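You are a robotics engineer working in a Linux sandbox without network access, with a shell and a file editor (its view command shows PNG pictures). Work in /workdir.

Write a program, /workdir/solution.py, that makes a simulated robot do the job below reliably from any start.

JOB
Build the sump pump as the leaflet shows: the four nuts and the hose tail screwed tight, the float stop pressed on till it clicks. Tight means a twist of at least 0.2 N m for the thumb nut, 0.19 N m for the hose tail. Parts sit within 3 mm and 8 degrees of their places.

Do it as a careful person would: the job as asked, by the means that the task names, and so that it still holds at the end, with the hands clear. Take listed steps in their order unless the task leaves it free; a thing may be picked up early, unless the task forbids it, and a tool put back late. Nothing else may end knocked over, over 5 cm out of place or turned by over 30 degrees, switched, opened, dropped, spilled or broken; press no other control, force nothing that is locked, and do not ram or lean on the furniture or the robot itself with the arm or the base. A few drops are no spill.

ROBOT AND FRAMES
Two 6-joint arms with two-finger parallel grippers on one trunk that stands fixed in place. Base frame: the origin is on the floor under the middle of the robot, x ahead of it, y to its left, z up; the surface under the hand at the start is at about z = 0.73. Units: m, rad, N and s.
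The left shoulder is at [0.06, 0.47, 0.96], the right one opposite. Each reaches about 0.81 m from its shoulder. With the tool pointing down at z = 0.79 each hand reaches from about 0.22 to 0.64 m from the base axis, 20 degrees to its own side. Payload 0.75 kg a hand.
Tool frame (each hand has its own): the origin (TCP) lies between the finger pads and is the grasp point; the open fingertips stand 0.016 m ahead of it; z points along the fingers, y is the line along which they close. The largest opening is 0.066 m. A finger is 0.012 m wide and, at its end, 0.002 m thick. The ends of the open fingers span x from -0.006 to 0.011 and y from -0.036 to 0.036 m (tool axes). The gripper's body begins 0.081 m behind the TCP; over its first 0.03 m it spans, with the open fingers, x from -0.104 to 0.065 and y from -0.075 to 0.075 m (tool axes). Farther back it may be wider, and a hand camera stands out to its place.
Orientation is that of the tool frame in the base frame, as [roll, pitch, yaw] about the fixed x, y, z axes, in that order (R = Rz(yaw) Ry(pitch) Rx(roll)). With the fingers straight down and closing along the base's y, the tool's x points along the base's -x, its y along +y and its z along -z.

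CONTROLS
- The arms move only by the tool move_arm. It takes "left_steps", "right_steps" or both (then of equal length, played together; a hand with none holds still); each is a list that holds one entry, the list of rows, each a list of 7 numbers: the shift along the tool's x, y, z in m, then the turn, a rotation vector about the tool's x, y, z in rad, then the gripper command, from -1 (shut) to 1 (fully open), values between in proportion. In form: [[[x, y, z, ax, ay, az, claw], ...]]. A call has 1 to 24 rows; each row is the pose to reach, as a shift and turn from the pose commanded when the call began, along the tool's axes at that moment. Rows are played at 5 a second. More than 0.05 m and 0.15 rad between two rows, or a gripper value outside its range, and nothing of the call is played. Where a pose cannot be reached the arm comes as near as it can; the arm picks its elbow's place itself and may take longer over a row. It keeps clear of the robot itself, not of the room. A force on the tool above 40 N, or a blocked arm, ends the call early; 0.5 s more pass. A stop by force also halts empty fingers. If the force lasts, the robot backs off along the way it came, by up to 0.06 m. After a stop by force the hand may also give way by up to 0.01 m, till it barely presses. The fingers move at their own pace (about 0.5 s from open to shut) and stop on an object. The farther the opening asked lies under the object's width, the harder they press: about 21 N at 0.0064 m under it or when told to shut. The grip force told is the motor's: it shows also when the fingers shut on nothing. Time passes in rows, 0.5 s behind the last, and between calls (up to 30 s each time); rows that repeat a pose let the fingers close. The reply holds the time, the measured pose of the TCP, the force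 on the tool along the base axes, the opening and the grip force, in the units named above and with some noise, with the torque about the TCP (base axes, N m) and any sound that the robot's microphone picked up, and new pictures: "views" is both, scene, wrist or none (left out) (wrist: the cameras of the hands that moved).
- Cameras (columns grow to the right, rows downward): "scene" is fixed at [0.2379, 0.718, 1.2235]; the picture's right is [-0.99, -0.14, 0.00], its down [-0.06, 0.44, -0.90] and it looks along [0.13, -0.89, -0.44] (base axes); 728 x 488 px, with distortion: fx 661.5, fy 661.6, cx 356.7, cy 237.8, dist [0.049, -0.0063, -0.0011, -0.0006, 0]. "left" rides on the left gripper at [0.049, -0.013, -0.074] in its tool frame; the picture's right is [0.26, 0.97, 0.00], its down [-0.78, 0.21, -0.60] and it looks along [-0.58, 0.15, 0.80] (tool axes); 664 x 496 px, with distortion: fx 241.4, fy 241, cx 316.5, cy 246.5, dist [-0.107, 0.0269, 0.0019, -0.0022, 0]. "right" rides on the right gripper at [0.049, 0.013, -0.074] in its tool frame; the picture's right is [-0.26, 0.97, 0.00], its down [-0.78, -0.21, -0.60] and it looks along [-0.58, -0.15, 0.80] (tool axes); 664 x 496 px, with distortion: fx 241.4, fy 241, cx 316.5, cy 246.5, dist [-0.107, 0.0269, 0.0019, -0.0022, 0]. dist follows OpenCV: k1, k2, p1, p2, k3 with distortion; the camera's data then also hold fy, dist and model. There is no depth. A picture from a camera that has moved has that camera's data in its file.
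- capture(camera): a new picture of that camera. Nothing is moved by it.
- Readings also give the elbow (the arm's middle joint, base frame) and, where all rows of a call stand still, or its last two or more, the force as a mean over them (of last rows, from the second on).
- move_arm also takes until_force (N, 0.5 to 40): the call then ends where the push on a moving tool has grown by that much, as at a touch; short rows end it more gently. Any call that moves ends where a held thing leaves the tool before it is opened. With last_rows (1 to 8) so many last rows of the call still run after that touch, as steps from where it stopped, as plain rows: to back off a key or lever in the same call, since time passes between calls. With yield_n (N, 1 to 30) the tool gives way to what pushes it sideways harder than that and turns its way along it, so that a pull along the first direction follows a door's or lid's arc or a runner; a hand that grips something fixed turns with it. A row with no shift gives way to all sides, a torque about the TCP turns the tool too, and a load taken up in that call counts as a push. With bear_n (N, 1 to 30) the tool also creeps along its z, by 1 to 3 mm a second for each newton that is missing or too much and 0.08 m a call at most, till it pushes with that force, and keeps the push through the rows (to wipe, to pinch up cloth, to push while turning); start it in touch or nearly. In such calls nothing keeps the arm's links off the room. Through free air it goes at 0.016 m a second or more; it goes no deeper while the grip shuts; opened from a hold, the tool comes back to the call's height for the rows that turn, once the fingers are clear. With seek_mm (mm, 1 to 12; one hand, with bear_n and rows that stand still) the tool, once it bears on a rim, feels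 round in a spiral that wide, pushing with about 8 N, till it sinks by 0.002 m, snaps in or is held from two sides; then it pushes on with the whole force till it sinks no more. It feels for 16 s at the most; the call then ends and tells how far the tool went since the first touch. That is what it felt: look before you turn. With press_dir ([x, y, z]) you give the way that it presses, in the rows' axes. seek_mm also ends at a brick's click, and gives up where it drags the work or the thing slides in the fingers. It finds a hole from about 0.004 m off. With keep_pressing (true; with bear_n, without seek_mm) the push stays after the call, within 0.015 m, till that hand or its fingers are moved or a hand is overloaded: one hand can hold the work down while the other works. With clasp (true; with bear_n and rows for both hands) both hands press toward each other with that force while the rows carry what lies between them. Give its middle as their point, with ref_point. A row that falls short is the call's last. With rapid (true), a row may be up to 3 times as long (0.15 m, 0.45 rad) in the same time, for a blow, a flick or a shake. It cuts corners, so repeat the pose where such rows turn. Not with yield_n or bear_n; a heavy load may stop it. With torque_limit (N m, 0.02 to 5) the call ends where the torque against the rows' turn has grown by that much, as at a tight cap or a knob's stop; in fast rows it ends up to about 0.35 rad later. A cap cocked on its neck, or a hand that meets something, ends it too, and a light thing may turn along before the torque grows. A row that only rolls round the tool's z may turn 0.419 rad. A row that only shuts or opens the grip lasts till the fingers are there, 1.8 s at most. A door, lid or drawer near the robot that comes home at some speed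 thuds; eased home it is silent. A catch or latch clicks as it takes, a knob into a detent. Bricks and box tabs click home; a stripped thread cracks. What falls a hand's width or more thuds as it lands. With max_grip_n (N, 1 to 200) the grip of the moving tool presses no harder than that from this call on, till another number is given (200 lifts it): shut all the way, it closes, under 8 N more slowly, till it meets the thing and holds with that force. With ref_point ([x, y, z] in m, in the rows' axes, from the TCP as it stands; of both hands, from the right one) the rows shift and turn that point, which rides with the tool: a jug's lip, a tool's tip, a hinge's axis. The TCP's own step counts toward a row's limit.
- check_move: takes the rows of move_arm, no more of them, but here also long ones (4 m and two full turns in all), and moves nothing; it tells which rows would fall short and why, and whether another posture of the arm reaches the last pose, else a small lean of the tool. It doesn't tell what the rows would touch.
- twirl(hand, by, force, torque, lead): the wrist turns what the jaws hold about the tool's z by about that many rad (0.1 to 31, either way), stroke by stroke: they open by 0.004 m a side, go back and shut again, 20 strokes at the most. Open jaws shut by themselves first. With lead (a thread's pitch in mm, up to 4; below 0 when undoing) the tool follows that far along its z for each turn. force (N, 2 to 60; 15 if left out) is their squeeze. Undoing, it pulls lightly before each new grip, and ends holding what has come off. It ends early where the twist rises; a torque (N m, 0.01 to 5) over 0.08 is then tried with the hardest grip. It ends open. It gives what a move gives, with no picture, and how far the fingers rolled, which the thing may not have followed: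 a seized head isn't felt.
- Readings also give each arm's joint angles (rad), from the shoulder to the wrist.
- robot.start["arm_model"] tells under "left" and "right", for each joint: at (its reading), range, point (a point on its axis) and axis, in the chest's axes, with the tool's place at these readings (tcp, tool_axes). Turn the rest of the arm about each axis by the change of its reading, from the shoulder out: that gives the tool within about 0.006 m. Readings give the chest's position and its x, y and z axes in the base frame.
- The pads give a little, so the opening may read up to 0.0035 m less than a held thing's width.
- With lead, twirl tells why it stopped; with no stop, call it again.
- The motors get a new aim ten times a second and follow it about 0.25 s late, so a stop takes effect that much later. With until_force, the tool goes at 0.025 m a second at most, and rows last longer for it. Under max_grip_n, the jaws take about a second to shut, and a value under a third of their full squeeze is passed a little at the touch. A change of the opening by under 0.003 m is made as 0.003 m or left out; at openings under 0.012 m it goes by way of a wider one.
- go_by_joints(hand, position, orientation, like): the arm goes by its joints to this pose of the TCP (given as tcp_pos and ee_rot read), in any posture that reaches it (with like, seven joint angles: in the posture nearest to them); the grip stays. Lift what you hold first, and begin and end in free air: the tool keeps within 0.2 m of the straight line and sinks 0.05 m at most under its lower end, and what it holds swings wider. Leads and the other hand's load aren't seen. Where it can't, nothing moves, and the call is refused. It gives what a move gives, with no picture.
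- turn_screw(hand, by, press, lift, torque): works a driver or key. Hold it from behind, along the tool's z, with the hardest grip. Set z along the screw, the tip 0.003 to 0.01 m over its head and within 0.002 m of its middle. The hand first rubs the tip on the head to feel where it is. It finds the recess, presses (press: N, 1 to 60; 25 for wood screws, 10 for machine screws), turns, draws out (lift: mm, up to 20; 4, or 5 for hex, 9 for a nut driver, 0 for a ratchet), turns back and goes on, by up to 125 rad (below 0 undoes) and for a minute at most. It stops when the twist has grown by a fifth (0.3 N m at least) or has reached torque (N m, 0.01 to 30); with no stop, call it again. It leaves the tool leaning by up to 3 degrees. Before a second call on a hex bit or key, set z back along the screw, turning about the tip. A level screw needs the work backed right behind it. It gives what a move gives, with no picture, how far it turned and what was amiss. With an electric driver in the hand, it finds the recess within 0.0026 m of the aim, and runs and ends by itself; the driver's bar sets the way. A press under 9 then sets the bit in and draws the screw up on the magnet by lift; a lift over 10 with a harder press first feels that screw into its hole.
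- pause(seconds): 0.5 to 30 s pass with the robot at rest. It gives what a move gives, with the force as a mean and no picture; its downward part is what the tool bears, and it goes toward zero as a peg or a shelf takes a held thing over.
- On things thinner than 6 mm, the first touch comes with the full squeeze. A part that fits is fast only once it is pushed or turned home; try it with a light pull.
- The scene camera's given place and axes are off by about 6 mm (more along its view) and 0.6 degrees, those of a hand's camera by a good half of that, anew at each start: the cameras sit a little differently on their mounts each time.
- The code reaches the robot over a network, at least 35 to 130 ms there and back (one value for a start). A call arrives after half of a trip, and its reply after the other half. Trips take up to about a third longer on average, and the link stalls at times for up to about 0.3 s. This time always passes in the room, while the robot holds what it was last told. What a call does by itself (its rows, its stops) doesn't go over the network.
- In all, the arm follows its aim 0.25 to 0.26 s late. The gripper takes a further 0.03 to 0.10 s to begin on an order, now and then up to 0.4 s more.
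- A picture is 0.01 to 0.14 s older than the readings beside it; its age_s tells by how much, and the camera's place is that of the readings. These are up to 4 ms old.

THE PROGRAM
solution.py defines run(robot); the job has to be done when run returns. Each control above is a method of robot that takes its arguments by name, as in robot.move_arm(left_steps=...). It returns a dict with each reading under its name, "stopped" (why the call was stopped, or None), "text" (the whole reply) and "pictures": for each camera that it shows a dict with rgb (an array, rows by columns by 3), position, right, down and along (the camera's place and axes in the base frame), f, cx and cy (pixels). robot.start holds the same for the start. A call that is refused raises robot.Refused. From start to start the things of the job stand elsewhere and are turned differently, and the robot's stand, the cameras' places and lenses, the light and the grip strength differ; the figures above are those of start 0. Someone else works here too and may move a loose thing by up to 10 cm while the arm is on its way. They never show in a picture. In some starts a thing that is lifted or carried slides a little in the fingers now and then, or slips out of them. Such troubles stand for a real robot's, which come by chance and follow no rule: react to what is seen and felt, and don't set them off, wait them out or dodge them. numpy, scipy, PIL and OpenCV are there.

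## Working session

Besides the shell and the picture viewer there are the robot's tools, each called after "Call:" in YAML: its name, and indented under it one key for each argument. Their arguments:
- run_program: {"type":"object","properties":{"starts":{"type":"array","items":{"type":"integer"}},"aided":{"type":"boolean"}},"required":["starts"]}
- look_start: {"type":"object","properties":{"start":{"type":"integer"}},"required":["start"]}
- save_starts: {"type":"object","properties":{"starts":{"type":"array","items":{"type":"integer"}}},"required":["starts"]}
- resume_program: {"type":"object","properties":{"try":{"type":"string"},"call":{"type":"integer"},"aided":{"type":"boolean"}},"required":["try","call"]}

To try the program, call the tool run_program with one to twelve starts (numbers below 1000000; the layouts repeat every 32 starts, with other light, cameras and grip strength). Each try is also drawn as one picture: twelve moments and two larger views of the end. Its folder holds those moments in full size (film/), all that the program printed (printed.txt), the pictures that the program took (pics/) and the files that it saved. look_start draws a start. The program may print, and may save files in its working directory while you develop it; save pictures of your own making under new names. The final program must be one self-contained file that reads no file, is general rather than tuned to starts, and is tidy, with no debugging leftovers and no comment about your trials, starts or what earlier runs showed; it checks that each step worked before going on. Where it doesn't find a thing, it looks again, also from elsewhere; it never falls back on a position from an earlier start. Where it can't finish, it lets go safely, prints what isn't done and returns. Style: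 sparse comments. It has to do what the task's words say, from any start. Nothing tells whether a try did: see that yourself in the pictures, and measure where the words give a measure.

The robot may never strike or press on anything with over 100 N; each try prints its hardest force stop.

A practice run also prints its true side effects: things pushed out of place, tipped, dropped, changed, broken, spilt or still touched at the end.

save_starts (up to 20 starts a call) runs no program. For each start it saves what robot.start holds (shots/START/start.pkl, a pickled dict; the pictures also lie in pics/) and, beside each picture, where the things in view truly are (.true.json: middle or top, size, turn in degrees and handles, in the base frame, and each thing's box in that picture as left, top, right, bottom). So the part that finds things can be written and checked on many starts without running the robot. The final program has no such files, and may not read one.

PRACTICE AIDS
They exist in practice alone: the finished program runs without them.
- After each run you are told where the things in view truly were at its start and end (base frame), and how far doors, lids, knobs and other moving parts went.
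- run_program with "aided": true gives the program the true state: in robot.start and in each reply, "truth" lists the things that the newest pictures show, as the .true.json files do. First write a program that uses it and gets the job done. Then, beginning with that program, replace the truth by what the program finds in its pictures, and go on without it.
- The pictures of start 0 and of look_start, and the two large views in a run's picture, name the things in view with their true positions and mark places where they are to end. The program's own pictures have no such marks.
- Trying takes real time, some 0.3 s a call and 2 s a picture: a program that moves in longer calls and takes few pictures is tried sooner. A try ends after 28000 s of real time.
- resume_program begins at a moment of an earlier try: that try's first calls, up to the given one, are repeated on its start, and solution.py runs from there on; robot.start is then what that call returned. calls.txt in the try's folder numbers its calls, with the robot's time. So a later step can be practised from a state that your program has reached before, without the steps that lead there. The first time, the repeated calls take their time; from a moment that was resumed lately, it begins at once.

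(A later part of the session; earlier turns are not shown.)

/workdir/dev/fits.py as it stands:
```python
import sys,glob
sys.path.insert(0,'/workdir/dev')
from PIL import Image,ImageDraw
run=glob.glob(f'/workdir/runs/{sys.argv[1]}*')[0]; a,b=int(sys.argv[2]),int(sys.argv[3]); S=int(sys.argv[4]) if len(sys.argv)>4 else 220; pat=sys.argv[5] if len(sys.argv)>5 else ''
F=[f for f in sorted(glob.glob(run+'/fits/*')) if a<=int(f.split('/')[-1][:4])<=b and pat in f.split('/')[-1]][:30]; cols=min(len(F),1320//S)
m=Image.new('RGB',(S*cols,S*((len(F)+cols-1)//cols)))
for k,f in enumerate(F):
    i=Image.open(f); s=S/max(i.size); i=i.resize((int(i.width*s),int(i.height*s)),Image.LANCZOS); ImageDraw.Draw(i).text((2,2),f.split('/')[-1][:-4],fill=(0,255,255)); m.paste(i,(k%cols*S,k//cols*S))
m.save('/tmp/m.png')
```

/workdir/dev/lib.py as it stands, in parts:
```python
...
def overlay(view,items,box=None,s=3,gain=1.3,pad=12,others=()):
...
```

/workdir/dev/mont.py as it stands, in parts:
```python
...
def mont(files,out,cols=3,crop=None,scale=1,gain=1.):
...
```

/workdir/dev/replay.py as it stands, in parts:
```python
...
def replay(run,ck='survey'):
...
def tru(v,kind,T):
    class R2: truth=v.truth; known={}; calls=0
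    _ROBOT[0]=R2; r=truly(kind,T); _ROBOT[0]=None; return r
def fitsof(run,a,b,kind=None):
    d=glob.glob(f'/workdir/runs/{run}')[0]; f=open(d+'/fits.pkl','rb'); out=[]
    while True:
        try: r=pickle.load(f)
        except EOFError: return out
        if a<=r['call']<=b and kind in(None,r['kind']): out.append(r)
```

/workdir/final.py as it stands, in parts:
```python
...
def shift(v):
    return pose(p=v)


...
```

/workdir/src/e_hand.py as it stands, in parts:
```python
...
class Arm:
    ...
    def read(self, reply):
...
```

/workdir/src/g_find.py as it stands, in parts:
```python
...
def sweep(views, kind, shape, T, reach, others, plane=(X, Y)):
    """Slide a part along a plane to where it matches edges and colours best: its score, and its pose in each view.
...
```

```bash
cd /workdir; cat src/k_fitting.py
```

```text
# ---------------------------------------------------------------- building the pump

class Seat:
    """Where a part comes to rest on its guide, with heights over that (mm).

    entry: it meets its stud, rod or bore; clear: it passes over all else; lift: the hand needs room from here up;
    loose: it may be let go; floor: the hand lowers it no farther; thread: how far it is screwed on from there.
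    """

    def __init__(self, kind, at, entry, clear=0, guide=FOOT, lift=0, loose=4.5, floor=-5, thread=0):
        self.kind, self.guide, self.at, self.part, self.done = kind, guide, np.array(at) * MM, None, False
        self.entry, self.clear, self.lift = entry * MM, max(entry, clear) * MM, lift * MM
        self.loose, self.floor, self.thread = loose * MM, floor * MM, thread * MM
        self.turned, self.twists, self.tight = 0, [], 0


def leaflet():
    crosswise = [STUDS[k] for k in (0, 2, 1, 3)]
    return [Seat(SHAFT, (0, 0, 3.5), 13.7, 20), Seat(SCREEN, (0, 0, 0), 17.2, 80),
            Seat(BUSH, (0, 0, 13.7), 60.3, guide=SHAFT), Seat(CASING, (0, 0, 17.2), 43.5, 62),
            Seat(IMPELLER, (0, 0, 22.7), 51.3, guide=SHAFT), Seat(SEAL, (0, 0, 19.1), 7, 42, CASING, 36, 8.5, 0),
            Seat(MOTOR, (0, 0, 42), 18.7, 38),
            *[Seat(WASHER, (*at, 48), 12.7, lift=5, loose=10.4, floor=4) for at in crosswise],
            *[Seat(NUT, (*at, 55.2), 5.5, 8, thread=5.2) for at in crosswise],
            Seat(VALVE, (*OUTLET, 20), 23.7, guide=CASING, floor=-2),
            Seat(TAIL, (*OUTLET, 39), 5, 17, CASING, thread=6),
            Seat(FLOAT, (*ROD, 7.5), 84.5), Seat(STOP, (*ROD, 83), 9, loose=10.5, floor=1)]


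# How the fingers take a threaded part: its width there, their height over its final place, the turn that is surely free.
WRENCH = {NUT: (0.0255, 0.0045, 34), TAIL: (0.0226, 0.030, 13), STOP: (0.0, 0.0158, 0)}
TIGHT = 5


class Fitter(Handler):
    """Fits the parts one after the other."""

    def __init__(self, robot):
        super().__init__(robot)
        self.seats, self.troubles = leaflet(), (Trouble, robot.Refused)
        self.perch = Seat(WASHER, (*ROD, 82), 10, floor=0)

    def stretch(self, T):
        """How far the hands have to stretch for the studs of a foot at this pose; most so across the motor."""
        studs = apply(T, np.c_[STUDS, np.zeros(4)] * MM)[:, :2]
        ways = np.array([arm.shoulder[:2] - studs for arm in self.arms])
        across = np.maximum(0, (unit(ways) * unit(T[:2, 3] - studs)).sum(-1))
        return (np.maximum(0, np.linalg.norm(ways, axis=-1) - 0.58) * (1 + 2 * across ** 2)).min(0).max()

    def draw_near(self):
        """Slide the bare foot by a few centimetres if its far studs are hard to reach."""
        foot, options = self.foot, []
        others, start = self.bodies(foot) + self.racks, foot.T
        outline = FOOT.shape.skin()[FOOT.shape.skin()[:, 2] < 0][::3]
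        room, overhang = min(clearance(skin_balls(*foot.body), others), 0.012), beyond(self.board, apply(start, outline)).max()
        for x, y, yaw in itertools.product(np.arange(-40, 1, 8) * MM, np.arange(-40, 41, 8) * MM, (0, 8, -8, 16, -16)):
            T = shift((x, y, 0)) @ start @ pose(rot(Z * yaw * DEG))
            if norm((T - self.origin)[:2, 3]) < 0.041 and beyond(self.board, apply(T, outline)).max() <= max(overhang, 0):
                options.append((self.stretch(T) + 0.1 * np.hypot(x, y) + 0.0002 * abs(yaw), T))
        for cost, T in sorted(options, key=lambda o: o[0]):
            if cost > self.stretch(start) - 0.012:
                return
            if all(clearance(skin_balls(FOOT.shape, start @ step(gap(start, T) * u)), others, room) >= room - 0.002 for u in (1, 0.5)):
                move = self.plan(foot, T, 0.01)
                show(foot, move)  #D
                log('DRAW', self.stretch(start), self.stretch(T), (T - start)[:3, 3] / MM, gap(start, T)[5] / DEG)  #D
                if move:
                    arm = move.take.arm
                    self.seize(foot, move.take)
                    try:
                        arm.settle(foot.T @ inv(start) @ T @ inv(foot.held), within=0.002, tries=2, pace=0.004)
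                    finally:
                        self.release(arm, move.take.opening)
                    self.find_pump(arm)
                return

    def guide(self, seat):
        return next(p for p in self.parts if p.kind is seat.guide and p.place is not None)

    def site(self, seat):
        return self.guide(seat).T @ shift(seat.at)

    def spots(self, part, avoid):
        """A washer can also pass from hand to hand on the tip of the float rod."""
        yield from super().spots(part, avoid)
        perch = self.site(self.perch)
        if part.kind is WASHER and clearance(skin_balls(WASHER.shape, perch), self.bodies(self.foot)) > 0.005:
            yield perch @ SPINS, 0

    def set_down(self, part, stance):
        if stance.T[2, 3] < PLATE + 0.07 or part.kind is not WASHER:
            return super().set_down(part, stance)
        self.insert(part, stance, self.perch, 0.025)
        part.place, part.relays = None, part.relays + 1

    def aim(self, arm, seat, fresh):
        """Look at the load, the pump and the part that guides the load."""
        view, guide = arm.picture(), self.guide(seat)
        if arm.load:
            self.see_load(arm, view)
        if not self.locate(view, fresh) and fresh:
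            self.find_pump(arm)
            raise Trouble('the pump was not seen well')
        if guide.kind is SHAFT:
            upright = self.foot.T @ shift(guide.place[:3, 3])
            guesses = [guide.T] + [upright @ pose(rot(S[:3, 0] * 0.04)) for S in SPINS[::4] if fresh]
            found = self.see(view, guide, upright if fresh else guide.T,
                             doubt(sigmas(0.0003, 0.0003, 0.04 if fresh else 0.006, 0.002)), guesses=guesses)
            if found.count > 20 and found.score > 0.35:
                guide.place = pose((inv(self.foot.T) @ found.T)[:3, :3], guide.place[:3, 3])
        elif guide.kind is CASING:
            found = self.see(view, guide, guide.T, doubt(sigmas(0.0003, 0.0001, 0.001, 0.004)))
            if found.count > 60 and found.good:
                guide.place = level(inv(self.foot.T) @ found.T, guide.place[2, 3])
        guide.T = self.foot.T @ guide.place
        return view

    def wiggle(self, arm, goal, radius, press):
        """Circle with the load while it presses lightly; True if it sinks."""
        before = arm.height(goal)
        radii = radius * np.minimum(np.minimum(np.arange(1, 25) / 12, np.arange(23, -1, -1) / 3), 1)
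        poses = [shift(r * rot(Z * 0.8 * k) @ X) @ arm.over(goal, before - press) for k, r in enumerate(radii)]
        arm.play(solve(arm.shoulder, np.array(poses)), touching=True)
        log('  wiggle', radius / MM, gap(goal, arm.T @ arm.load.held)[:3] / MM, arm.reply[arm.name + '_wrist_force'])  #D
        return arm.height(goal) < before - 0.0015

    def insert(self, part, stance, seat, rise):
        """Lower a held part into its seat and let go of it."""
        arm, held, site = stance.arm, part.held, self.site(seat)
        spin = pose((inv(site) @ stance.T)[:3, :3])
        part.goal = site @ spin
        tool = arm.over(part.goal, rise)
        aside = shift(-0.025 * unit(tool[:3, 0] * (1, 1, 0))) @ tool
        self.visit(arm, aside if seat.guide is SHAFT and strain(arm.shoulder, aside) < np.inf else tool)
        heights = [seat.clear + 0.007] + [seat.entry + 0.008] * bool(seat.clear > seat.entry + 0.015) + [seat.entry + 0.004]
        for k, height in enumerate(heights):
            self.aim(arm, seat, k == 0)
            goal, slip = self.site(seat) @ spin, gap(held, part.held)
            if norm(slip[:3]) > 0.005 or norm(slip[3:]) > 0.12 or norm((goal - site)[:3, 3]) > 0.018:
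                raise Trouble(f'the {part.kind.name} has to be aimed anew')
            arm.settle(arm.over(goal, height), part.held[:3, 3], 0.0004, 3 if height == heights[-1] else 2)
        log('  start', gap(goal, arm.T @ part.held)[:3] / MM, gap(goal, arm.T @ part.held)[3:] / DEG)  #D
        arm.heard, lag, radii = '', 0.003 if part.kind is WASHER else 0.0045, [0.0015, 0.003]
        for _ in range(5):
            if self.lower(arm, goal, max(seat.entry - 0.008, seat.floor), 0.003, lag):
                self.lower(arm, goal, seat.floor, 0.005, lag)
            left = arm.height(goal) - seat.loose
            if left < -0.0025 or not radii or (left < -0.0005 and len(radii) < 2):
                break
            if not self.wiggle(arm, goal, radii[0], lag - 0.001):
                radii.pop(0)
        self.see_load(arm, arm.picture())
        left = arm.height(goal) - max(seat.loose, (seat.entry - 0.008) * (self.failures > 1))
        log('  left', left / MM, gap(goal, arm.T @ part.held)[:3] / MM, gap(goal, arm.T @ part.held)[3:] / DEG)  #D
        if left > 0 or angle(part.T[:3, 2], goal[:3, 2]) > 0.25:
            raise Trouble(f'the {part.kind.name} does not go in')
        if part.kind is STOP:
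            self.push(arm, 0.018)
        self.release(arm, arm.width + 0.007)
        part.T, part.place, seat.part = goal, inv(self.foot.T) @ goal, part
        self.check(arm, seat)

    def push(self, arm, depth):
        """Press down by steps until something is heard to snap home."""
        start = arm.T
        for down in np.arange(0.003, depth + 0.001, 0.003):
            if not self.snapped():
                arm.go(lifted(start, -down), pace=0.002, touching=True)
                log('  push', down / MM, (arm.T - start)[2, 3] / MM, arm.reply[arm.name + '_wrist_force'], arm.heard)  #D

    def snapped(self):
        return any(word in arm.heard for arm in self.arms for word in ('snap', 'click'))

    def check(self, arm, seat):
        """See that a part sits in its seat; where it shows elsewhere, it is loose again."""
        part, kind = seat.part, seat.kind
        for close in (False, True):
            for view in self.look(part.middle, 0.17, arm=arm) if close else [arm.picture()]:
                self.locate(view, fresh=close)
                found = self.see(view, part, part.T, doubt(sigmas(0.0012, 0.002, 0.04, 0.02 - 0.018 * kind.round)), 0.004)
                x = gap(part.T, found.T)
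                log('CHECK', kind.name, found.good, x[:3] / MM, x[3:] / DEG)  #D
                if found.good and norm(x[:2]) < 0.0035 and x[2] < 0.0035 and norm(x[3:]) < 0.11:
                    if kind in (SCREEN, CASING, MOTOR):
                        part.place = level(inv(self.foot.T) @ found.T, part.place[2, 3])
                    return
                if close and found.good:
                    part.T, part.place, seat.part = found.T, None, None
                    raise Trouble(f'the {kind.name} does not sit right')
        T, place, part.place, seat.part = part.T, part.place, None, None
        if self.search(part) and not part.near(T):
            raise Trouble(f'the {kind.name} fell off')
        part.T, part.place, part.lost, seat.part = T, place, False, part

    def wrench(self, seat):
        """The best way to stand over a threaded part: the arm, its lean, and the wrist's range that is free."""
        rolls, things, site = np.arange(-2.8, 2.81, 0.07), self.things(seat.part), self.site(seat)[:3, 3]
        balls, away = hand_balls(round(WRENCH[seat.kind][0] / MM) + 6), unit((site - self.foot.T[:3, 3]) * (1, 1, 0))
        stands, best = [], (np.inf, None)
        for arm, back, out in itertools.product(self.arms, (0, 3, 6, 9, 13, 18, 24, 30, 36), (0, 4, 8, 12)):
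            inward = unit((arm.shoulder - site) * (1, 1, 0))
            lean = swing(Z, Z + np.tan(back * DEG) * inward + np.tan(out * DEG) * away)
            tool = self.grip_pose(seat, arm, lean, 0)
            cost = max(strain(arm.shoulder, T, 0.7) for T in (tool, lifted(tool, 0.025))) + 6 * norm(lean)
            stands.append((cost + 0.3 * self.failures * self.dice.random(), arm, lean, tool))
        for cost, arm, lean, tool in sorted(stands, key=lambda s: s[0]):
            if cost + 0.3 >= best[0]:
                break
            tools = np.array([tool @ pose(rot(Z * roll)) for roll in rolls])
            runs, count = ndimage.label([abs(T[2, 1]) < 0.22 and all(
                clearance(moved(lifted(T, h), balls), things, 0.003) >= 0.003 for h in (0, 0.025)) for T in tools])
            for run in (np.flatnonzero(runs == k + 1)[:42] for k in range(count)):
                total = cost + 16 / len(run) + self.blindness(tools[run[[len(run) // 2]]], 0.03)[0]
                if len(run) > 4 and total < best[0]:
                    best = total, arm, lean, rolls[run[0]], rolls[run[-1]]
        if best[1] is None:
            raise Trouble(f'no hand can turn the {seat.kind.name}')
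        return best[1:]

    def grip_pose(self, seat, arm, lean, roll):
        """The tool's pose round a threaded part, with the wrist at this roll."""
        site = self.site(seat)
        point = apply(site, Z * (WRENCH[seat.kind][1] + 0.004 - seat.thread))
        R = rot(lean) @ rot(swing(Z, site[:3, 2])) @ rot(Z * heading(point - arm.shoulder)) @ DOWN
        return pose(R @ rot(Z * roll), point) @ shift(Z * (0.004 - TIP[2]))

    def stroke(self, arm, q, reach, opening, careful):
        """Open, roll back, shut and roll on. Returns the twist that is left on the wrist."""
        if careful:
            arm.clasp(opening)
            arm.roll(q, [-reach], [opening])
            arm.clasp(0)
            arm.roll(q, [reach] * 2, [0] * 2)
        else:
            arm.roll(q, [arm.q[5] - q[5]] + [-reach] * 4 + [reach] * 2, [opening] * 3 + [0] * 4)
        return -arm.moment @ arm.T[:3, 2]

    def screw(self, seat, arm, lean, middle, half):
        """Turn a part, by short strokes near its end, until the pads slip on it; False if the fingers lose it."""
        width, _, free = WRENCH[seat.kind]
        opening, end, astray, was_near = width + 0.007, seat.turned + 1.5 * free + 6, True, False
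        for count in itertools.count():
            if seat.tight >= TIGHT or seat.turned > end:
                return True
            near = seat.turned > free or seat.tight > 0
            if astray or near != was_near or count % 12 == 0:
                arm.clasp(opening)
                if count:
                    arm.roll(q, [0], [opening])
                if count % 12 == 0:
                    self.aim(arm, seat, fresh=False)
                tool = self.grip_pose(seat, arm, lean, middle) @ shift(-X * 0.002 * near)
                arm.settle(tool, within=0.0006)
                q = solve(arm.shoulder, tool)
            reach = min(half, 0.25 if seat.tight else 0.36 if near else 0.8)
            twist = self.stroke(arm, q, reach, opening, careful=seat.tight > 0)
            log('  stroke', count, twist, arm.width / MM, gap(tool, arm.T)[:3] / MM, arm.reply[arm.name + '_wrist_force'], seat.turned)  #D
            if abs(arm.width - width) > 0.004:
                return False
            seat.twists.append(twist)
            seat.turned, astray, was_near = seat.turned + 2 * reach, norm(gap(tool, arm.T)[:3]) > 0.004, near
            hard = twist > min(np.median(seat.twists[:8]), 0.11) + 0.085
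            seat.tight = seat.tight + 1 if hard else max(0, seat.tight - 0.5 * (not astray))

    def tighten(self, seat):
        part, (arm, lean, low, high) = seat.part, self.wrench(seat)
        middle, opening = (low + high) / 2, WRENCH[seat.kind][0] + 0.007
        log('WRENCH', arm.name, norm(lean) / DEG, low / DEG, high / DEG)  #D
        self.visit(arm, lifted(self.grip_pose(seat, arm, lean, middle), 0.03), opening)
        self.aim(arm, seat, fresh=True)
        arm.settle(lifted(self.grip_pose(seat, arm, lean, middle), 0.012), within=0.001, tries=2)
        held = self.screw(seat, arm, lean, middle, (high - low) / 2)
        self.release(arm, opening)
        view = self.aim(arm, seat, fresh=False)
        home = self.site(seat) @ shift(-Z * seat.thread)
        found = max((self.see(view, part, lifted(home, h), doubt(sigmas(0.0007, 0.003, 0.02, 0.002)))
                     for h in (0, seat.thread)), key=lambda f: f.score)
        left = gap(home, found.T)[2]
        log('TIGHT', part.kind.name, seat.tight, len(seat.twists), left / MM)  #D
        if seat.tight < TIGHT and not found.good:
            self.check(arm, seat)
        if not held or (left > 0.003 if found.good else seat.tight < TIGHT):
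            seat.tight = min(seat.tight, TIGHT - 2) * (left < 0.003)
            raise Trouble(f'the {part.kind.name} is not tight')
        part.T, part.place = home, inv(self.foot.T) @ home

    def press(self, seat):
        """Press the float stop home with the shut fingertips."""
        arm, lean, low, high = self.wrench(seat)
        self.visit(arm, lifted(self.grip_pose(seat, arm, lean, (low + high) / 2), 0.03), 0.004)
        self.aim(arm, seat, fresh=True)
        arm.clasp(0)
        tool = self.grip_pose(seat, arm, lean, (low + high) / 2) @ shift(-X * TIP[0])
        arm.settle(lifted(tool, 0.012))
        self.push(arm, 0.03)
        arm.rise(0.03)
        if not self.snapped():
            raise Trouble('the float stop did not click')

    def fill(self, seat):
        """Put the handiest loose part into a seat, unless a lost one turns out to have dropped into it."""
        loose = [p for p in self.parts if p.kind is seat.kind and p.place is None]
        for part in loose:
            if part.lost and self.search(part) and part.near(self.site(seat)):
                part.T, seat.part = self.site(seat), part
                part.place = inv(self.foot.T) @ part.T
                return self.check(self.nearest(part.middle), seat)
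        loose = [part for part in loose if not part.lost]
        if not loose:
            raise Trouble(f'the {seat.kind.name} was not found')
        rise = max(seat.clear + 0.015, CRUISE - self.site(seat)[2, 3])
        goal = self.site(seat) @ shift(Z * seat.lift)

        def cost(part):
            move = self.plan(part, goal, rise - seat.lift)
            return -1 if part.arm else move.cost if move else 20 + norm(part.middle - goal[:3, 3])
        part = min(loose, key=cost) if loose[1:] else loose[0]
        for other in [arm.load for arm in self.arms if arm.load not in (None, part)]:
            self.bring(other, None, 0)
        if part.arm and self.failures % 3 == 2:
            self.bring(part, None, 0)
        self.insert(part, self.bring(part, goal, rise - seat.lift), seat, rise)

    def mount(self, seat):
        if seat.part is None:
            self.fill(seat)
        if seat.thread:
            self.tighten(seat)
        if seat.kind is STOP and not self.snapped():
            self.press(seat)
        if seat.kind in (SCREEN, CASING, MOTOR, NUT, TAIL, FLOAT):
            self.join(seat.part)

    def persist(self, action, tries):
        """Repeat an action until it works."""
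        for self.failures in range(tries):
            try:
                if self.failures:
                    self.recover()
                return action()
            except self.troubles as trouble:
                log('TROUBLE', trouble)  #D
                checkpoint(self, f'trouble{_ROBOT[0].calls}')  #D
                if self.failures == tries - 1:
                    raise

    def build(self):
        if not self.pump:
            self.persist(self.calibrate, 2)
        if not self.surveyed:
            self.persist(lambda: self.identify(self.survey()), 2)
            checkpoint(self, 'survey')  #D
        if not self.seats[0].done:
            self.origin = self.foot.T
            self.persist(lambda: self.failures < 3 and self.draw_near(), 5)
            checkpoint(self, 'near')  #D
        for seat in self.seats:
            if not seat.done:
                self.persist(lambda: self.mount(seat), 8)
                seat.done = True
                checkpoint(self, f'{self.seats.index(seat):02d}{seat.kind.name.split()[-1]}')  #D

    def leave(self):
        """Set down what the hands hold, and take them out of the way."""
        self.recover()
        for arm in self.arms:
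            if arm.load:
                self.bring(arm.load, None, 0)
        for arm in self.arms:
            self.park(arm)


def run(robot):
    fitter = Fitter(robot)
    for action in (fitter.build, lambda: fitter.persist(fitter.leave, 3)):
        try:
            action()
        except fitter.troubles as trouble:
            print(f'Stopped: {trouble}.')
    missing = [seat.kind.name for seat in fitter.seats if not seat.done]
    print('Not done: ' + ', '.join(missing) if missing else 'The pump is built.')
```

```bash
cd /workdir; cat dev/full.py dev/lib.py dev/hooks.py dev/rec.py dev/ed.py dev/sum.py dev/lg.py; cat /tmp/v6.py; cat dev/replay.py
```

```text
exec(open('/workdir/dev/xarm.py').read())
import traceback
class Abort(BaseException): pass
LIMIT=dict(troubles=6,real=4200,until=None)
_ck=checkpoint; _N=[0]
def checkpoint(b,tag):
    _ck(b,tag)
    _N[0]+=tag.startswith('trouble')
    if _N[0]>=LIMIT['troubles'] or _time.time()-_T0>LIMIT['real'] or (LIMIT['until'] and tag.startswith(LIMIT['until'])): raise Abort(tag)
_run=run
def guarded(f):
    try: f()
    except Abort as e: log('ABORT',e); print('abort',e)
    except Exception: log(traceback.format_exc()); print(traceback.format_exc()[-300:])
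def run(robot): guarded(lambda:_run(devrobot(robot)))
def resumed(path,prep=None):
    def run(robot):
        def f():
            b=restore(robot,glob.glob('/workdir/runs/'+path)[0])
            if prep: prep(b)
            global Fitter; F=Fitter; Fitter=lambda r:b
            try: _run(_ROBOT[0])
            finally: Fitter=F
        guarded(f)
    return run
START=int(os.getcwd().split('start')[-1]) if 'start' in os.getcwd() else -1
def only(pred):
    m=Fitter.mount
    Fitter.mount=lambda s,seat: m(s,seat) if pred(s,seat) else None
def farnut(b,seat):
    d=lambda s:min(norm((b.site(s)[:3,3]-a.shoulder)[:2]) for a in b.arms)
    return seat.kind is NUT and d(seat)==max(d(s) for s in b.seats if s.kind is NUT)
import glob,json,pickle,sys,os,time
from PIL import Image,ImageDraw
for _f in sorted(glob.glob('/workdir/src/*.py')): exec(compile(open(_f).read(),_f,'exec'))
sys.path.insert(0,'/workdir/dev')
from mont import mont,zoom
np.set_printoptions(precision=2,suppress=True,linewidth=200)
def loadpic(path):
    p=json.load(open(path.replace('.png','.json'))); p['rgb']=np.array(Image.open(path).convert('RGB')); return p
def load(path): 
    v=View(loadpic(path)); v.path=path; return v
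def overlay(view,items,box=None,s=3,gain=1.3,pad=12,others=()):
    E=[Edges(view,sh,T,4,others) for sh,T in items]
    if box is None:
        uv=np.concatenate([e.uv for e in E]+[view.project(items[0][1][:3,3])[None]]); box=(*np.maximum(uv.min(0)-pad,0).astype(int),*np.minimum(uv.max(0)+pad,view.size).astype(int))
    box=tuple(int(b) for b in box)
    if s is None or s>20: s=max(1,int((s or 400)/max(box[2]-box[0],box[3]-box[1])))
    im=zoom(view.rgb,box,s,None,gain,step=1000); d=ImageDraw.Draw(im)
    for e in E:
        for (u,v),q,w in zip((e.uv+.5-box[:2])*s,e.support(),e.weight):
            if w>0.05: d.rectangle([u-.5,v-.5,u+.5,v+.5],fill=(0,255,0) if q>.4 else (255,0,255))
    return np.array(im)
def refine(make,g,obs,free,sigma,iters=8,spreads=None,gs=2.,verbose=True,tie=None):
    """obs: list of [view,T]; g dict of geometry"""
    g0=dict(g); g=dict(g)
    for it in range(iters):
        s=(spreads or [2,1.5,1.2,1,1,.8,.8,.8,.8,.8,.8,.8])[it]
        sh=make(**g); var=[make(**{**g,k:g[k]+1e-4}) for k in free]
        n=len(free)+6*len(obs); H=np.zeros((n,n)); b=np.zeros(n); sc=[]
        for i,(v,T) in enumerate(obs):
            e=Edges(v,sh,T,int(2.5*s+2)); C=inv(v.T)@T; eye=inv(C)[:3,3]; sp=3.0*norm(eye-sh.middle)/v.f[0]
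            J=np.zeros((len(e.P),n))
            for j,u in enumerate(var):
                P=u.outline(eye,sp)[0]
                if len(P)==len(sh.outline(eye,sp)[0]): J[:,j]=((P[e.index]-e.P)*e.J[:,:3]).sum(1)/1e-4
            o=len(free)+6*i; J[:,o:o+6]=e.J
            d,sure=e.match(np.zeros(len(e.P)),s); w=e.weight*sure
            H+=J.T@(J*w[:,None]); b+=J.T@(w*d); H[o:o+6,o:o+6]+=np.diag(np.asarray(sigma)**-2.); sc.append(e.weight@e.support()/e.weight.sum())
        if tie is not None:
            m=len(obs); G=np.concatenate([gap(obs[0][1],T) for v,T in obs]); W=np.kron(np.eye(m)-1/m,np.diag(np.asarray(tie)**-2.)); o=len(free); H[o:,o:]+=W; b[o:]-=W@G
        for j,k in enumerate(free): H[j,j]+=gs**-2; b[j]-=(g[k]-g0[k])*gs**-2
        x=np.linalg.solve(H,b)
        for j,k in enumerate(free): g[k]+=x[j]
        for i,o in enumerate(obs): o[1]=o[1]@step(x[len(free)+6*i:][:6])
    if verbose:
        sd=np.sqrt(np.diag(np.linalg.inv(H))); print(', '.join(f'{k}={g[k]:.2f}({sd[j]:.2f})' for j,k in enumerate(free))); print('scores',np.array(sc))
    return g
def dark_fingers(v):
    m=np.ones(v.rgb.shape[:2],np.uint8)
    poly=[[(0,345),(241,217),(255,236),(225,430),(200,496),(0,496)],[(386,180),(664,204),(664,496),(500,496),(495,420),(387,208)],[(0,470),(664,455),(664,496),(0,496)]]
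    if 'left' in v.path: poly=[[(0,215),(241,187),(240,218),(135,450),(130,496),(0,496)],[(391,240),(401,226),(664,352),(664,496),(440,496),(420,430)],[(0,455),(664,470),(664,496),(0,496)]]
    for p in poly: cv2.fillPoly(m,[np.array(p)],0)
    v.free=cv2.erode(m,np.ones((7,7),np.uint8)); return v
import time as _time
_LOG=[None]; _T0=_time.time()
def _fmt(x): return (np.array2string(x,precision=1,suppress_small=True,max_line_width=300,separator=',').replace(' ','') if isinstance(x,np.ndarray) else f'{x:.2f}' if isinstance(x,float) else str(x))
_ROBOT=[None]
def log(*a):
    r=_ROBOT[0]
    if r is None:
        if VERBOSE[0]: print(*map(_fmt,a))
        return
    if _LOG[0] is None: _LOG[0]=open('log.txt','w')
    print(f'[{r.calls}]',*map(_fmt,a),file=_LOG[0],flush=True)
VERBOSE=[True]
def note(arm,reply):
    ex=[l for l in reply['text'].split('\n') if not l.startswith(('left_','right_','chest','t:','left joints','right joints','left:','right:','stops so far')) and l.strip()]
    if ex or reply['stopped']: log('   !!',arm.name,'; '.join(ex)[:230])
def devrobot(robot):
    r=Rec(robot); _ROBOT[0]=r; return r
_SH=[0]
def shot(view,part,found,others=()):
    if _ROBOT[0] is None: return
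    os.makedirs('fits',exist_ok=True); _SH[0]+=1
    with open('fits.pkl','ab') as f: pickle.dump(dict(call=_ROBOT[0].calls,kind=part.kind.name,P=found.T,score=found.score,**packview(view)),f)
    try: Image.fromarray(overlay(view,[(part.shape,found.T)],s=330,pad=25,others=others,gain=1.5)).save(f"fits/{_ROBOT[0].calls:04d}_{_SH[0]:03d}_{part.kind.name.split()[-1]}.jpg",quality=88)
    except Exception as e: log('shot failed',e)
def show(part,m):
    def st(s): return '-' if s is None else f"{s.arm.name} {s.cost:.1f} at {_fmt(s.T[:3,3]*1e3)} grasp {angle((inv(s.T)@s.tool)[:3,2],-Z)/DEG:.0f} lean {angle(s.tool[:3,2],-Z)/DEG:.0f} w {s.width*1e3:.0f}"
    log('PLAN',part.kind.name,None if m is None else f"{m.cost:.1f} {'direct' if m.direct else 'relay'} take {st(m.take)} put {st(m.put)}")
KINDS={k.name:k for k in list(globals().values()) if isinstance(k,Kind)}
_SHARED={**{'S'+n:k.shape for n,k in KINDS.items()},**{'R'+n:k.racked for n,k in KINDS.items() if k.rack},**{'K'+n:k for n,k in KINDS.items()}}
_IDS={id(v):k for k,v in _SHARED.items()}
class _P(pickle.Pickler):
    def persistent_id(s,o):
        if id(o) in _IDS: return _IDS[id(o)]
        if isinstance(o,Rec): return 'robot'
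        if isinstance(o,View): return 'view'
        if isinstance(o,type) and o.__name__ in globals() and globals()[o.__name__] is o and o.__module__ not in('builtins',) and not o.__module__.startswith(('numpy','scipy')): return 'C'+o.__name__
def checkpoint(b,tag):
    r=_ROBOT[0]
    if r is None: return
    log('checkpoint',tag,'call',r.calls,'t',b.arms[0].reply['t'] if b.arms[0].reply['t']>b.arms[1].reply['t'] else b.arms[1].reply['t'],'real',int(_time.time()-_T0),'cpu',int(_time.process_time()))
    st={k:v for k,v in b.__dict__.items() if k!='troubles'}
    with open(f'ck_{tag}.pkl','wb') as f: _P(f).dump((r.calls,st))
    pickle.dump(TRUTH,open('truth.pkl','wb'))
def thaw(path,r=None,cls=None):
    class U(pickle.Unpickler):
        def persistent_load(s,p): return r if p=='robot' else None if p=='view' else _SHARED[p] if p in _SHARED else globals()[p[1:]]
    calls,st=U(open(path,'rb')).load(); cls=cls or Fitter; b=cls.__new__(cls); b.__dict__.update(st); b.troubles=(Trouble,)
    if r: r.calls=calls; b.troubles=(Trouble,r.Refused)
    return b
def restore(robot,path): return thaw(path,devrobot(robot))
TRUTH=[]
def truly(kind,T):
    r=_ROBOT[0]
    if r is None or not r.truth: return ''
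    lo,hi=kind.shape.bounds(); m=apply(T,(lo+hi)/2); c=[t for t in (r.truth if kind is None else r.known.values()) if t['name']==('stop' if kind is STOP and t['name']=='stop' else kind.name)]
    c=[t for t in r.truth if t['name'] in (kind.name,'stop'*(kind is STOP))] or c
    if not c: return ''
    t=min(c,key=lambda t:norm(m-t['centre'])); d=(m-t['centre'])*1e3
    return f"| err {d[0]:.1f},{d[1]:.1f},{d[2]:.1f} tilt {angle(T[:3,2],Z)/DEG:.1f}/{t['tilt']}"+('' if kind.round else f" yaw {heading(T[:3,0])/DEG:.0f}/{t['yaw']}")
PROBE=[()]
def probe(arm,q,half,opening,tight):
    for lim in PROBE[0] if tight else ():
        arm.clasp(opening); arm.play([q+np.r_[np.zeros(5),-half]],touching=True,rapid=True); arm.clasp(0)
        try: arm.play([q+np.r_[np.zeros(5),r] for r in np.linspace(-half,half,7)[1:]],touching=True,torque_limit=lim); hit=False
        except Trouble as e: hit=True
        log('PROBE',lim,hit,-arm.moment@arm.T[:3,2],'grip',arm.reply[arm.name+'_grip_force'],'roll',(arm.q[5]-q[5]+half)/DEG)
        if not hit: break
import pickle
class Rec:
    """logs all calls; pictures are referenced by their number per camera"""
    def __init__(s,robot):
        s.robot=robot; s.Refused=robot.Refused; s.start=robot.start; s.n={}; s.f=open('log.pkl','wb'); s.calls=0; s.tag=None; s.truth=None; s.known={}; s.put('start',{},robot.start)
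    def put(s,name,kw,r):
        d={k:v for k,v in r.items() if k!='pictures'}; d['pics']={}
        for c,p in (r.get('pictures') or {}).items():
            d['pics'][c]=s.n.get(c,0); p['number']=s.n.get(c,0); s.truth=r.get('truth'); s.n[c]=s.n.get(c,0)+1
        for t in r.get('truth') or []: s.known[t['name'],tuple(t['centre'])]=t
        pickle.dump((name,kw,d,s.tag),s.f); s.f.flush()
    def __getattr__(s,name):
        def f(**kw):
            r=getattr(s.robot,name)(**kw); s.calls+=1; s.put(name,kw,r); return r
        return f
def readlog(d):
    import glob
    L=[]; f=open(d+'/log.pkl','rb'); files={c:sorted(glob.glob(d+f'/pics/*_{c}.png'),key=lambda a:int(a.split('/')[-1].split('_')[0])) for c in('left','right','scene')}
    while True:
        try: L.append(pickle.load(f))
        except EOFError: break
        L[-1][2]['files']={c:files[c][k] for c,k in L[-1][2]['pics'].items() if k<len(files[c])}
    return L
def sub(f,a,b,n=1):
    f='/workdir/src/'+f if not f.startswith('/') else f
    s=open(f).read(); assert a in s,(f,a); assert n!=1 or s.count(a)==1,('ambiguous',f,a); open(f,'w').write(s.replace(a,b))
def between(f,a,b,new):
    f='/workdir/src/'+f; s=open(f).read(); i=s.index(a); j=s.index(b,i) if b else len(s); open(f,'w').write(s[:i]+new+s[j:])
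import sys,glob,re
for run in sorted(glob.glob(f'/workdir/runs/{sys.argv[1]}*'),key=lambda r:int(r.split('start')[1])):
    out=[]; ev=[]; last=''
    try: L=open(run+'/log.txt').read().split('\n')
    except FileNotFoundError: continue
    for l in L:
        m=re.match(r'\[(\d+)\]\s+(.*)',l)
        if not m: 
            if 'Error' in l: out.append(l[:150])
            continue
        c,t=m.groups()
        if t.startswith('checkpoint') and 'trouble' not in t:
            w=t.split(); last=f'{w[1]}@{c} t{float(w[5]):.0f} real{w[7]} cpu{w[9]}'
            if ev: out.append(f"{w[1]}@{c}:"+','.join(ev))
            ev=[]
        elif t.startswith('TROUBLE'): ev.append(f'T{c}({t[8:70]})')
        elif t.startswith('wiggle'): ev.append('w')
        elif t.startswith('PLAN') and 'relay take -' in t: ev.append('R')
        elif t.startswith('PLAN') and 'None' in t: ev.append('NOPLAN')
        elif t.startswith('TIGHT'): w=t.split(); ev.append(f'{w[3]}/{w[4]}/{float(w[5]):.1f}')
        elif t.startswith('CHECK') and 'False' in t: ev.append('chk')
        elif t.startswith('inspect failed'): ev.append(f'insp{c}')
        elif t.startswith('!!') and 'heard' not in t: ev.append(f'!{c}')
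        elif t.startswith('!!'): ev.append(f"h{c}({t.split('heard')[1][1:14].strip()})")
        elif t.startswith('ABORT'): ev.append('ABORT')
    print(run.split('/')[-1],'last',last,'|',' '.join(out),'|',','.join(ev))
import sys,re,glob
run=glob.glob(f'/workdir/runs/{sys.argv[1]}')[0]; a,b=int(sys.argv[2]),int(sys.argv[3]); pat=sys.argv[4] if len(sys.argv)>4 else ''
for l in open(run+'/log.txt'):
    m=re.match(r'\[(\d+)\]\s+(.*)',l)
    if m and a<=int(m[1])<=b and 'checkpoint trouble' not in l and re.search(pat,m[2]):
        t=re.sub(r'\b(pump|thrust|ceramic|inlet|stud|thumb|check|hose|switch|the|casing(?= seal)) ','',m[2]); t=re.sub(r'(?<![\d.])0\.(\d)',r'.\1',t).replace('-0.,','0,').replace('-0.]','0]').replace('0.,','0,').replace(', ',',').replace('| err','e')
        t=re.sub(r' yaw \S+','',t) if 'foot' in t else t
        print(m[1],t[:170])
exec(open('/workdir/dev/replay.py').read())
for run,ck,kind,calls in (('041_start37','01screen',BUSH,(149,155,158,160,163)),('041_start56','04impeller',SEAL,(278,284,286,289,292,300,303,306)),('041_start61','00shaft',SCREEN,None),('041_start55','15valve',TAIL,None)):
    b,L,view=replay(run,ck); part=next(p for p in b.parts if p.kind is kind)
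    R=fitsof(run,0,2000,kind.name); T=open(glob.glob(f'/workdir/runs/{run}')[0]+'/log.txt').read()
    import re
    g=[int(c) for c,w in re.findall(r'\[(\d+)\] grip ([\d.]+)',T) if float(w)>1]
    if calls: g=next(c for c in g if c>calls[0])
    else:
        g=1184 if kind is TAIL else 96; calls=[0]+caps(L,g,g+10)
    last=[r for r in R if r['call']<g][-1]; arm=b.arms[last['n']=='left']; arm.read(L[g][2])
    part.T=last['P']; part.score=last['score']; part.shape=kind.shape; part.arm=arm; arm.load=part; part.held=part.taken=inv(arm.T)@part.T
    print(run)
    for c in calls[1:]:
        v=view(c); VERBOSE[0]=False
        try: b.see_load(arm,v,0.0012 if c==calls[1] else 0.0007); print(c,'%.2f'%part.score,tru(v,kind,part.T))
        except Trouble as e: print(c,e)
exec(open('/workdir/dev/xarm.py').read())
def replay(run,ck='survey'):
    d=glob.glob(f'/workdir/runs/{run}')[0]; L=readlog(d); b=thaw(d+f'/ck_{ck}.pkl'); views={}
    def view(call):
        name,kw,r,_=L[call]; arm=b.arms[kw['camera']=='left']
        rr=next(l[2] for l in L[call::-1] if arm.name+'_joint angles' in l[2]); arm.read(rr)
        class R: 
            def capture(s,camera): return dict(pictures={camera:loadpic(r['files'][camera])})
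        arm.robot=R(); v=arm.picture(); v.truth=r.get('truth'); return v
    return b,L,view
def caps(L,a,b): return [k for k in range(a,min(b+1,len(L))) if L[k][0]=='capture']
def tru(v,kind,T):
    class R2: truth=v.truth; known={}; calls=0
    _ROBOT[0]=R2; r=truly(kind,T); _ROBOT[0]=None; return r
def fitsof(run,a,b,kind=None):
    d=glob.glob(f'/workdir/runs/{run}')[0]; f=open(d+'/fits.pkl','rb'); out=[]
    while True:
        try: r=pickle.load(f)
        except EOFError: return out
        if a<=r['call']<=b and kind in(None,r['kind']): out.append(r)
```

```bash
cd /workdir; export OMP_NUM_THREADS=1 OPENBLAS_NUM_THREADS=1; python3 dev/lg.py 041_start37 135 175; python3 dev/fits.py 041_start37 145 163 300 bush; cat dev/xarm.py
```

```text
138 TROUBLE fingers missed bush
143 found bush .67 [598.6,-329.5,744.2] .19 False e -2.4,-.5,-1.8 tilt .2/0
143 PLAN bush 1.6 direct take right 1.3 at [598.7,-329.5,739.7] grasp 0 lean 0 w 17 put right .2 at [451.2,-182.,771.2] grasp 0 lean 1 w 17
146 see bush .68 54 col .94 [.2,0,0] [.1,-.1,0] e -2.4,-.3,-1.9 tilt .2/0
149 see bush .62 78 col .88 [-.2,0,.6] [.5,.3,0.] e -2.3,-.5,-1.3 tilt .4/0
152 at [-.2,-1.2,-1.7]
153 grip 15.60 16.80 32.50
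155 see bush .33 49 col .74 [-1.,-.9,-.2] [-.4,1.,-.1] e 2.4,-1.5,-2.4 tilt 1.1/1
155 see bush .58 51 col .47 [-8.2,-.5,-3.6] [.8,69.6,.5] e 2.0,-4.6,-8.7 tilt 69.7/1
155 PLAN bush 1.3 direct take - put right 1.3 at [451.2,-182.,771.2] grasp 69 lean 69 w 16
158 see bush .53 47 col .38 [0,.5,1.] [1.,-.5,.1] e 5.1,-7.9,-4.4 tilt 2.2/70
158 see foot .63 183 col .94 [1.5,.2,.1] [.1,.4,.3] e -1.8,-3.7,.1 tilt .4/0
158 see shaft .70 42 col .98 [.1,0,-.1] [1.,-.2,0.] e -2.4,-3.6,-.6 tilt 1.1/0
158 TROUBLE right arm cannot reach a pose
158 PLAN bush 2.1 direct take - put right 2.1 at [451.,-183.4,771.3] grasp 69 lean 70 w 16
160 see bush .49 51 col .40 [.4,.1,0.] [-.7,-.4,.2] e 4.6,-8.1,-4.0 tilt 1.3/71
160 see foot .65 368 col .95 [.2,-.1,.5] [-.1,.4,0.] e -1.7,-3.8,.5 tilt .4/0
160 see shaft .73 79 col .99 [.1,0,0.] [-.5,.1,0.] e -1.5,-4.0,-.0 tilt .8/0
163 see bush .30 41 col .33 [.3,-.2,.2] [0,-1.4,-.1] e 5.1,-8.6,-4.0 tilt .8/69
163 see bush .54 64 col .92 [12.8,1.1,12.2] [-9.6,-88.8,6.] e 13.3,-7.2,3.4 tilt 88.5/69
163 see foot .66 436 col .96 [0,-.2,.2] [-.1,0,-.3] e -1.8,-3.8,.7 tilt .5/0
163 see shaft .75 69 col .99 [.3,0,.1] [0,.1,0] e -1.6,-4.2,.3 tilt .9/0
163 TROUBLE bush has to be aimed anew
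164 PLAN bush .2 direct take - put right .2 at [451.2,-183.7,771.9] grasp 21 lean 21 w 16
167 see bush .58 62 col .92 [-.1,.2,.3] [.2,.4,0.] e 2.4,-2.8,-14.6 tilt 1.5/21
167 see foot .72 431 col .96 [-2.1,.5,.3] [-.3,.4,.1] e -1.3,-1.7,.3 tilt .5/0
167 see shaft .50 15 col .99 [0,-.1,0] [.1,-.1,0.] e -1.4,-1.6,-.3 tilt .3/0
170 see bush .59 62 col .94 [0,-.2,.3] [-.3,-.1,0] e 2.1,-3.1,-14.9 tilt .9/20
170 see foot .76 293 col .96 [.4,-.5,.1] [0,-.1,-.1] e -1.7,-2.0,.4 tilt .4/0
170 see shaft .26 5 col .58 [-.1,.1,0.] [-.2,-.2,0.] e -1.3,-1.9,-.2 tilt 1.0/0
173 start [.3,-.1,64.8] [0,-.1,-.1]
174 lower 61.77 [-.5,-.1,62.8] [.9,-.7,.5]
175 lower 58.77 [-1.5,-.1,59.5] [.2,.3,-.3]
exec(open('/workdir/dev/lib.py').read())
from rec import *
SH={'left':np.array([.06,.47,.96]),'right':np.array([.06,-.47,.96])}
def readT(r,n): return pose(Rotation.from_euler('xyz',r[n+'_ee_rot']).as_matrix(),r[n+'_tcp_pos'])
def readq(r,n):
    q=np.array(r[n+'_joint angles'])[[0,1,3,4,5,6]]
    return q*([-1,1,1,-1,1,-1] if n=='left' else 1)
exec(open('/workdir/dev/hooks.py').read())
class FakeRobot:
    def __init__(s,start): s.start=start
def startviews(s):
    d=pickle.load(open(f'/workdir/shots/{s}/start.pkl','rb')); out=[]
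    for n in SH:
        R=FakeRobot(d); R.capture=lambda camera:d; a=Arm(R,n); v=a.picture(); a.find_fingers(v); out.append(a.picture())
    return out
def packview(v):
    return dict(n=v.arm.name,number=v.number,T=v.T,reading=v.reading,width=v.width,mount=v.arm.mount,offsets=v.arm.offsets.copy())
def unpack(run,p):
    files=sorted(glob.glob(run+f"/pics/*_{p['n']}.png"),key=lambda a:int(a.split('/')[-1].split('_')[0]))
    path=files[p['number']]; v=View(loadpic(path),p['T']); v.path=path; v.width=p['width']; v.tool=p['T']@inv(p['mount'])
    v.free=finger_depth(v,v.tool,v.width); return v
def mosaic(views,z=.745,pitch=.001):
    xs=np.arange(.75,.18,-pitch); ys=np.arange(.48,-.72,-pitch); P=np.stack([*np.meshgrid(xs,ys,indexing='ij'),np.full((len(xs),len(ys)),z)],-1)
    out=np.zeros(P.shape[:2]+(3,),np.uint8); best=np.full(P.shape[:2],9.); cnt=np.zeros(P.shape[:2])
    for v in views:
        uv=v.project(P).astype(np.float32); d=np.linalg.norm(P-v.T[:3,3],axis=-1); ok=v.shows(uv,10)&(apply(inv(v.T),P)[...,2]>0.03); c=d*d/(v.T[2,3]-z); m=ok&(c<best); best[m]=c[m]; out[m]=cv2.remap(v.rgb,uv,None,1)[m]; cnt+=ok&(c<.45)
    return out,best,cnt
```

View /tmp/m.png

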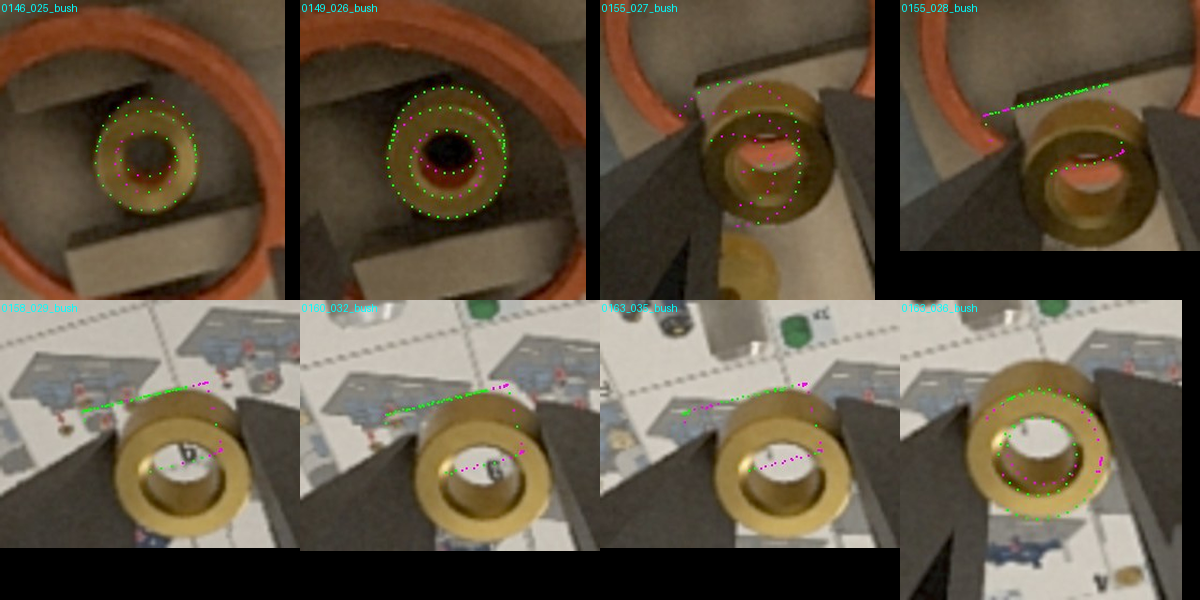

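```bash
cd /workdir; export OMP_NUM_THREADS=1 OPENBLAS_NUM_THREADS=1; cat > /tmp/v7.py <<'E'
exec(open('/workdir/dev/replay.py').read())
run,ck,kind='041_start37','01screen',BUSH
b,L,view=replay(run,ck); part=next(p for p in b.parts if p.kind is kind)
R=fitsof(run,0,2000,kind.name); g=153
last=[r for r in R if r['call']<g][-1]; arm=b.arms[last['n']=='left']; arm.read(L[g][2])
part.T=last['P']; part.score=last['score']; part.shape=kind.shape; part.arm=arm; arm.load=part; part.held=part.taken=inv(arm.T)@part.T
print(part.held[:3,3]*1e3)
ims=[]
for c in (155,158,160,163):
    v=view(c); T=arm.T@part.held
    print(c,tru(v,kind,T))
    s,P=sweep([v],kind,kind.shape,T,0.016,[],arm.T[:3,[0,2]].T); print('sweep',s,(inv(arm.T)@P[0])[:3,3]*1e3)
    res=[]
    for d in itertools.product(np.arange(-6,7,2)*MM,np.arange(-3,4,1.5)*MM,np.arange(-6,7,2)*MM):
        f=fit([v],kind.shape,arm.T@shift(d)@part.held,[.003]*3+[.1]*3,(2.5,1.5,1,1)); res.append(f)
    f=max(res,key=lambda f:(f.count+10)*(f.score-.3)); H=inv(arm.T)@f.T; print('best',f.score,f.count,H[:3,3]*1e3,gap(part.held,H)[3:]/DEG)
    ims+=[overlay(v,[(kind.shape,T)],s=300,pad=30),overlay(v,[(kind.shape,P[0])],s=300,pad=30),overlay(v,[(kind.shape,f.T)],s=300,pad=30)]
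mont(ims,6).save('/tmp/m.png')
E
cat dev/mont.py | head -20; python3 /tmp/v7.py
```

```text
import sys
from PIL import Image, ImageDraw
def mont(files,out,cols=3,crop=None,scale=1,gain=1.):
    ims=[Image.open(f).convert('RGB') if isinstance(f,str) else Image.fromarray(f) for f in files]
    if crop: ims=[i.crop(crop) for i in ims]
    if scale!=1: ims=[i.resize((int(i.width*scale),int(i.height*scale)),Image.LANCZOS) for i in ims]
    if gain!=1: ims=[i.point(lambda v:255*(v/255)**(1/gain)) for i in ims]
    w=max(i.width for i in ims);h=max(i.height for i in ims)
    m=Image.new('RGB',(w*cols,h*((len(ims)+cols-1)//cols)))
    for k,i in enumerate(ims):
        if isinstance(files[k],str): ImageDraw.Draw(i).text((3,3),files[k].split('/')[-1],fill=(0,255,255))
        m.paste(i,((k%cols)*w,(k//cols)*h))
    m.save(out)
def zoom(f,box,s,out,gain=1.3,step=10):
    i=(Image.open(f).convert('RGB') if isinstance(f,str) else Image.fromarray(f)).crop(box); i=i.resize((i.width*s,i.height*s),Image.BICUBIC).point(lambda v:255*(v/255)**(1/gain))
    d=ImageDraw.Draw(i)
    for x in range(-(-box[0]//step)*step,box[2],step):
        X=(x+.5-box[0])*s; d.line([X,0,X,5],fill=(0,255,255)); 
        if x%(2*step)==0: d.text((X+2,4),str(x),fill=(0,255,255))
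    for y in range(-(-box[1]//step)*step,box[3],step):
[ 1.92 -3.82 17.8 ]
155 | err 1.5,-0.6,-2.2 tilt 0.5/1
sweep 3.7510340625335425 [-7.68 -3.82 33.8 ]
best 0.6815715461145208 52.0 [ 2.01 -0.34 18.01] [ 1.61  2.69 -0.  ]
158 | err 0.4,-7.8,0.6 tilt 69.7/70
sweep 7.47084335986312 [-7.68 -3.82 33.8 ]
best 0.7958757552159308 54.0 [ 2.57 -0.17 17.12] [1.39 2.22 0.  ]
160 | err -0.4,-7.9,0.9 tilt 69.8/71
sweep 7.042820677721841 [-7.68 -3.82 33.8 ]
best 0.7714262145538601 52.7 [ 2.79 -0.11 16.74] [ 1.5   2.38 -0.  ]
163 | err 0.0,-8.3,0.8 tilt 68.0/69
sweep 8.3439434969733 [-7.68 -3.82 33.8 ]
best 0.7886776095167879 54.0 [ 2.6  -0.12 17.14] [1.56 2.49 0.  ]Traceback (most recent call last):
    format = EXTENSION[ext]
             ~~~~~~~~~^^^^^
KeyError: ''

The above exception was the direct cause of the following exception:

Traceback (most recent call last):
  File "/tmp/v7.py", line 18, in <module>
    mont(ims,6).save('/tmp/m.png')
    ~~~~^^^^^^^
  File "/workdir/dev/mont.py", line 13, in mont
    m.save(out)
    ~~~~~~^^^^^
ValueError: unknown file extension: 
```

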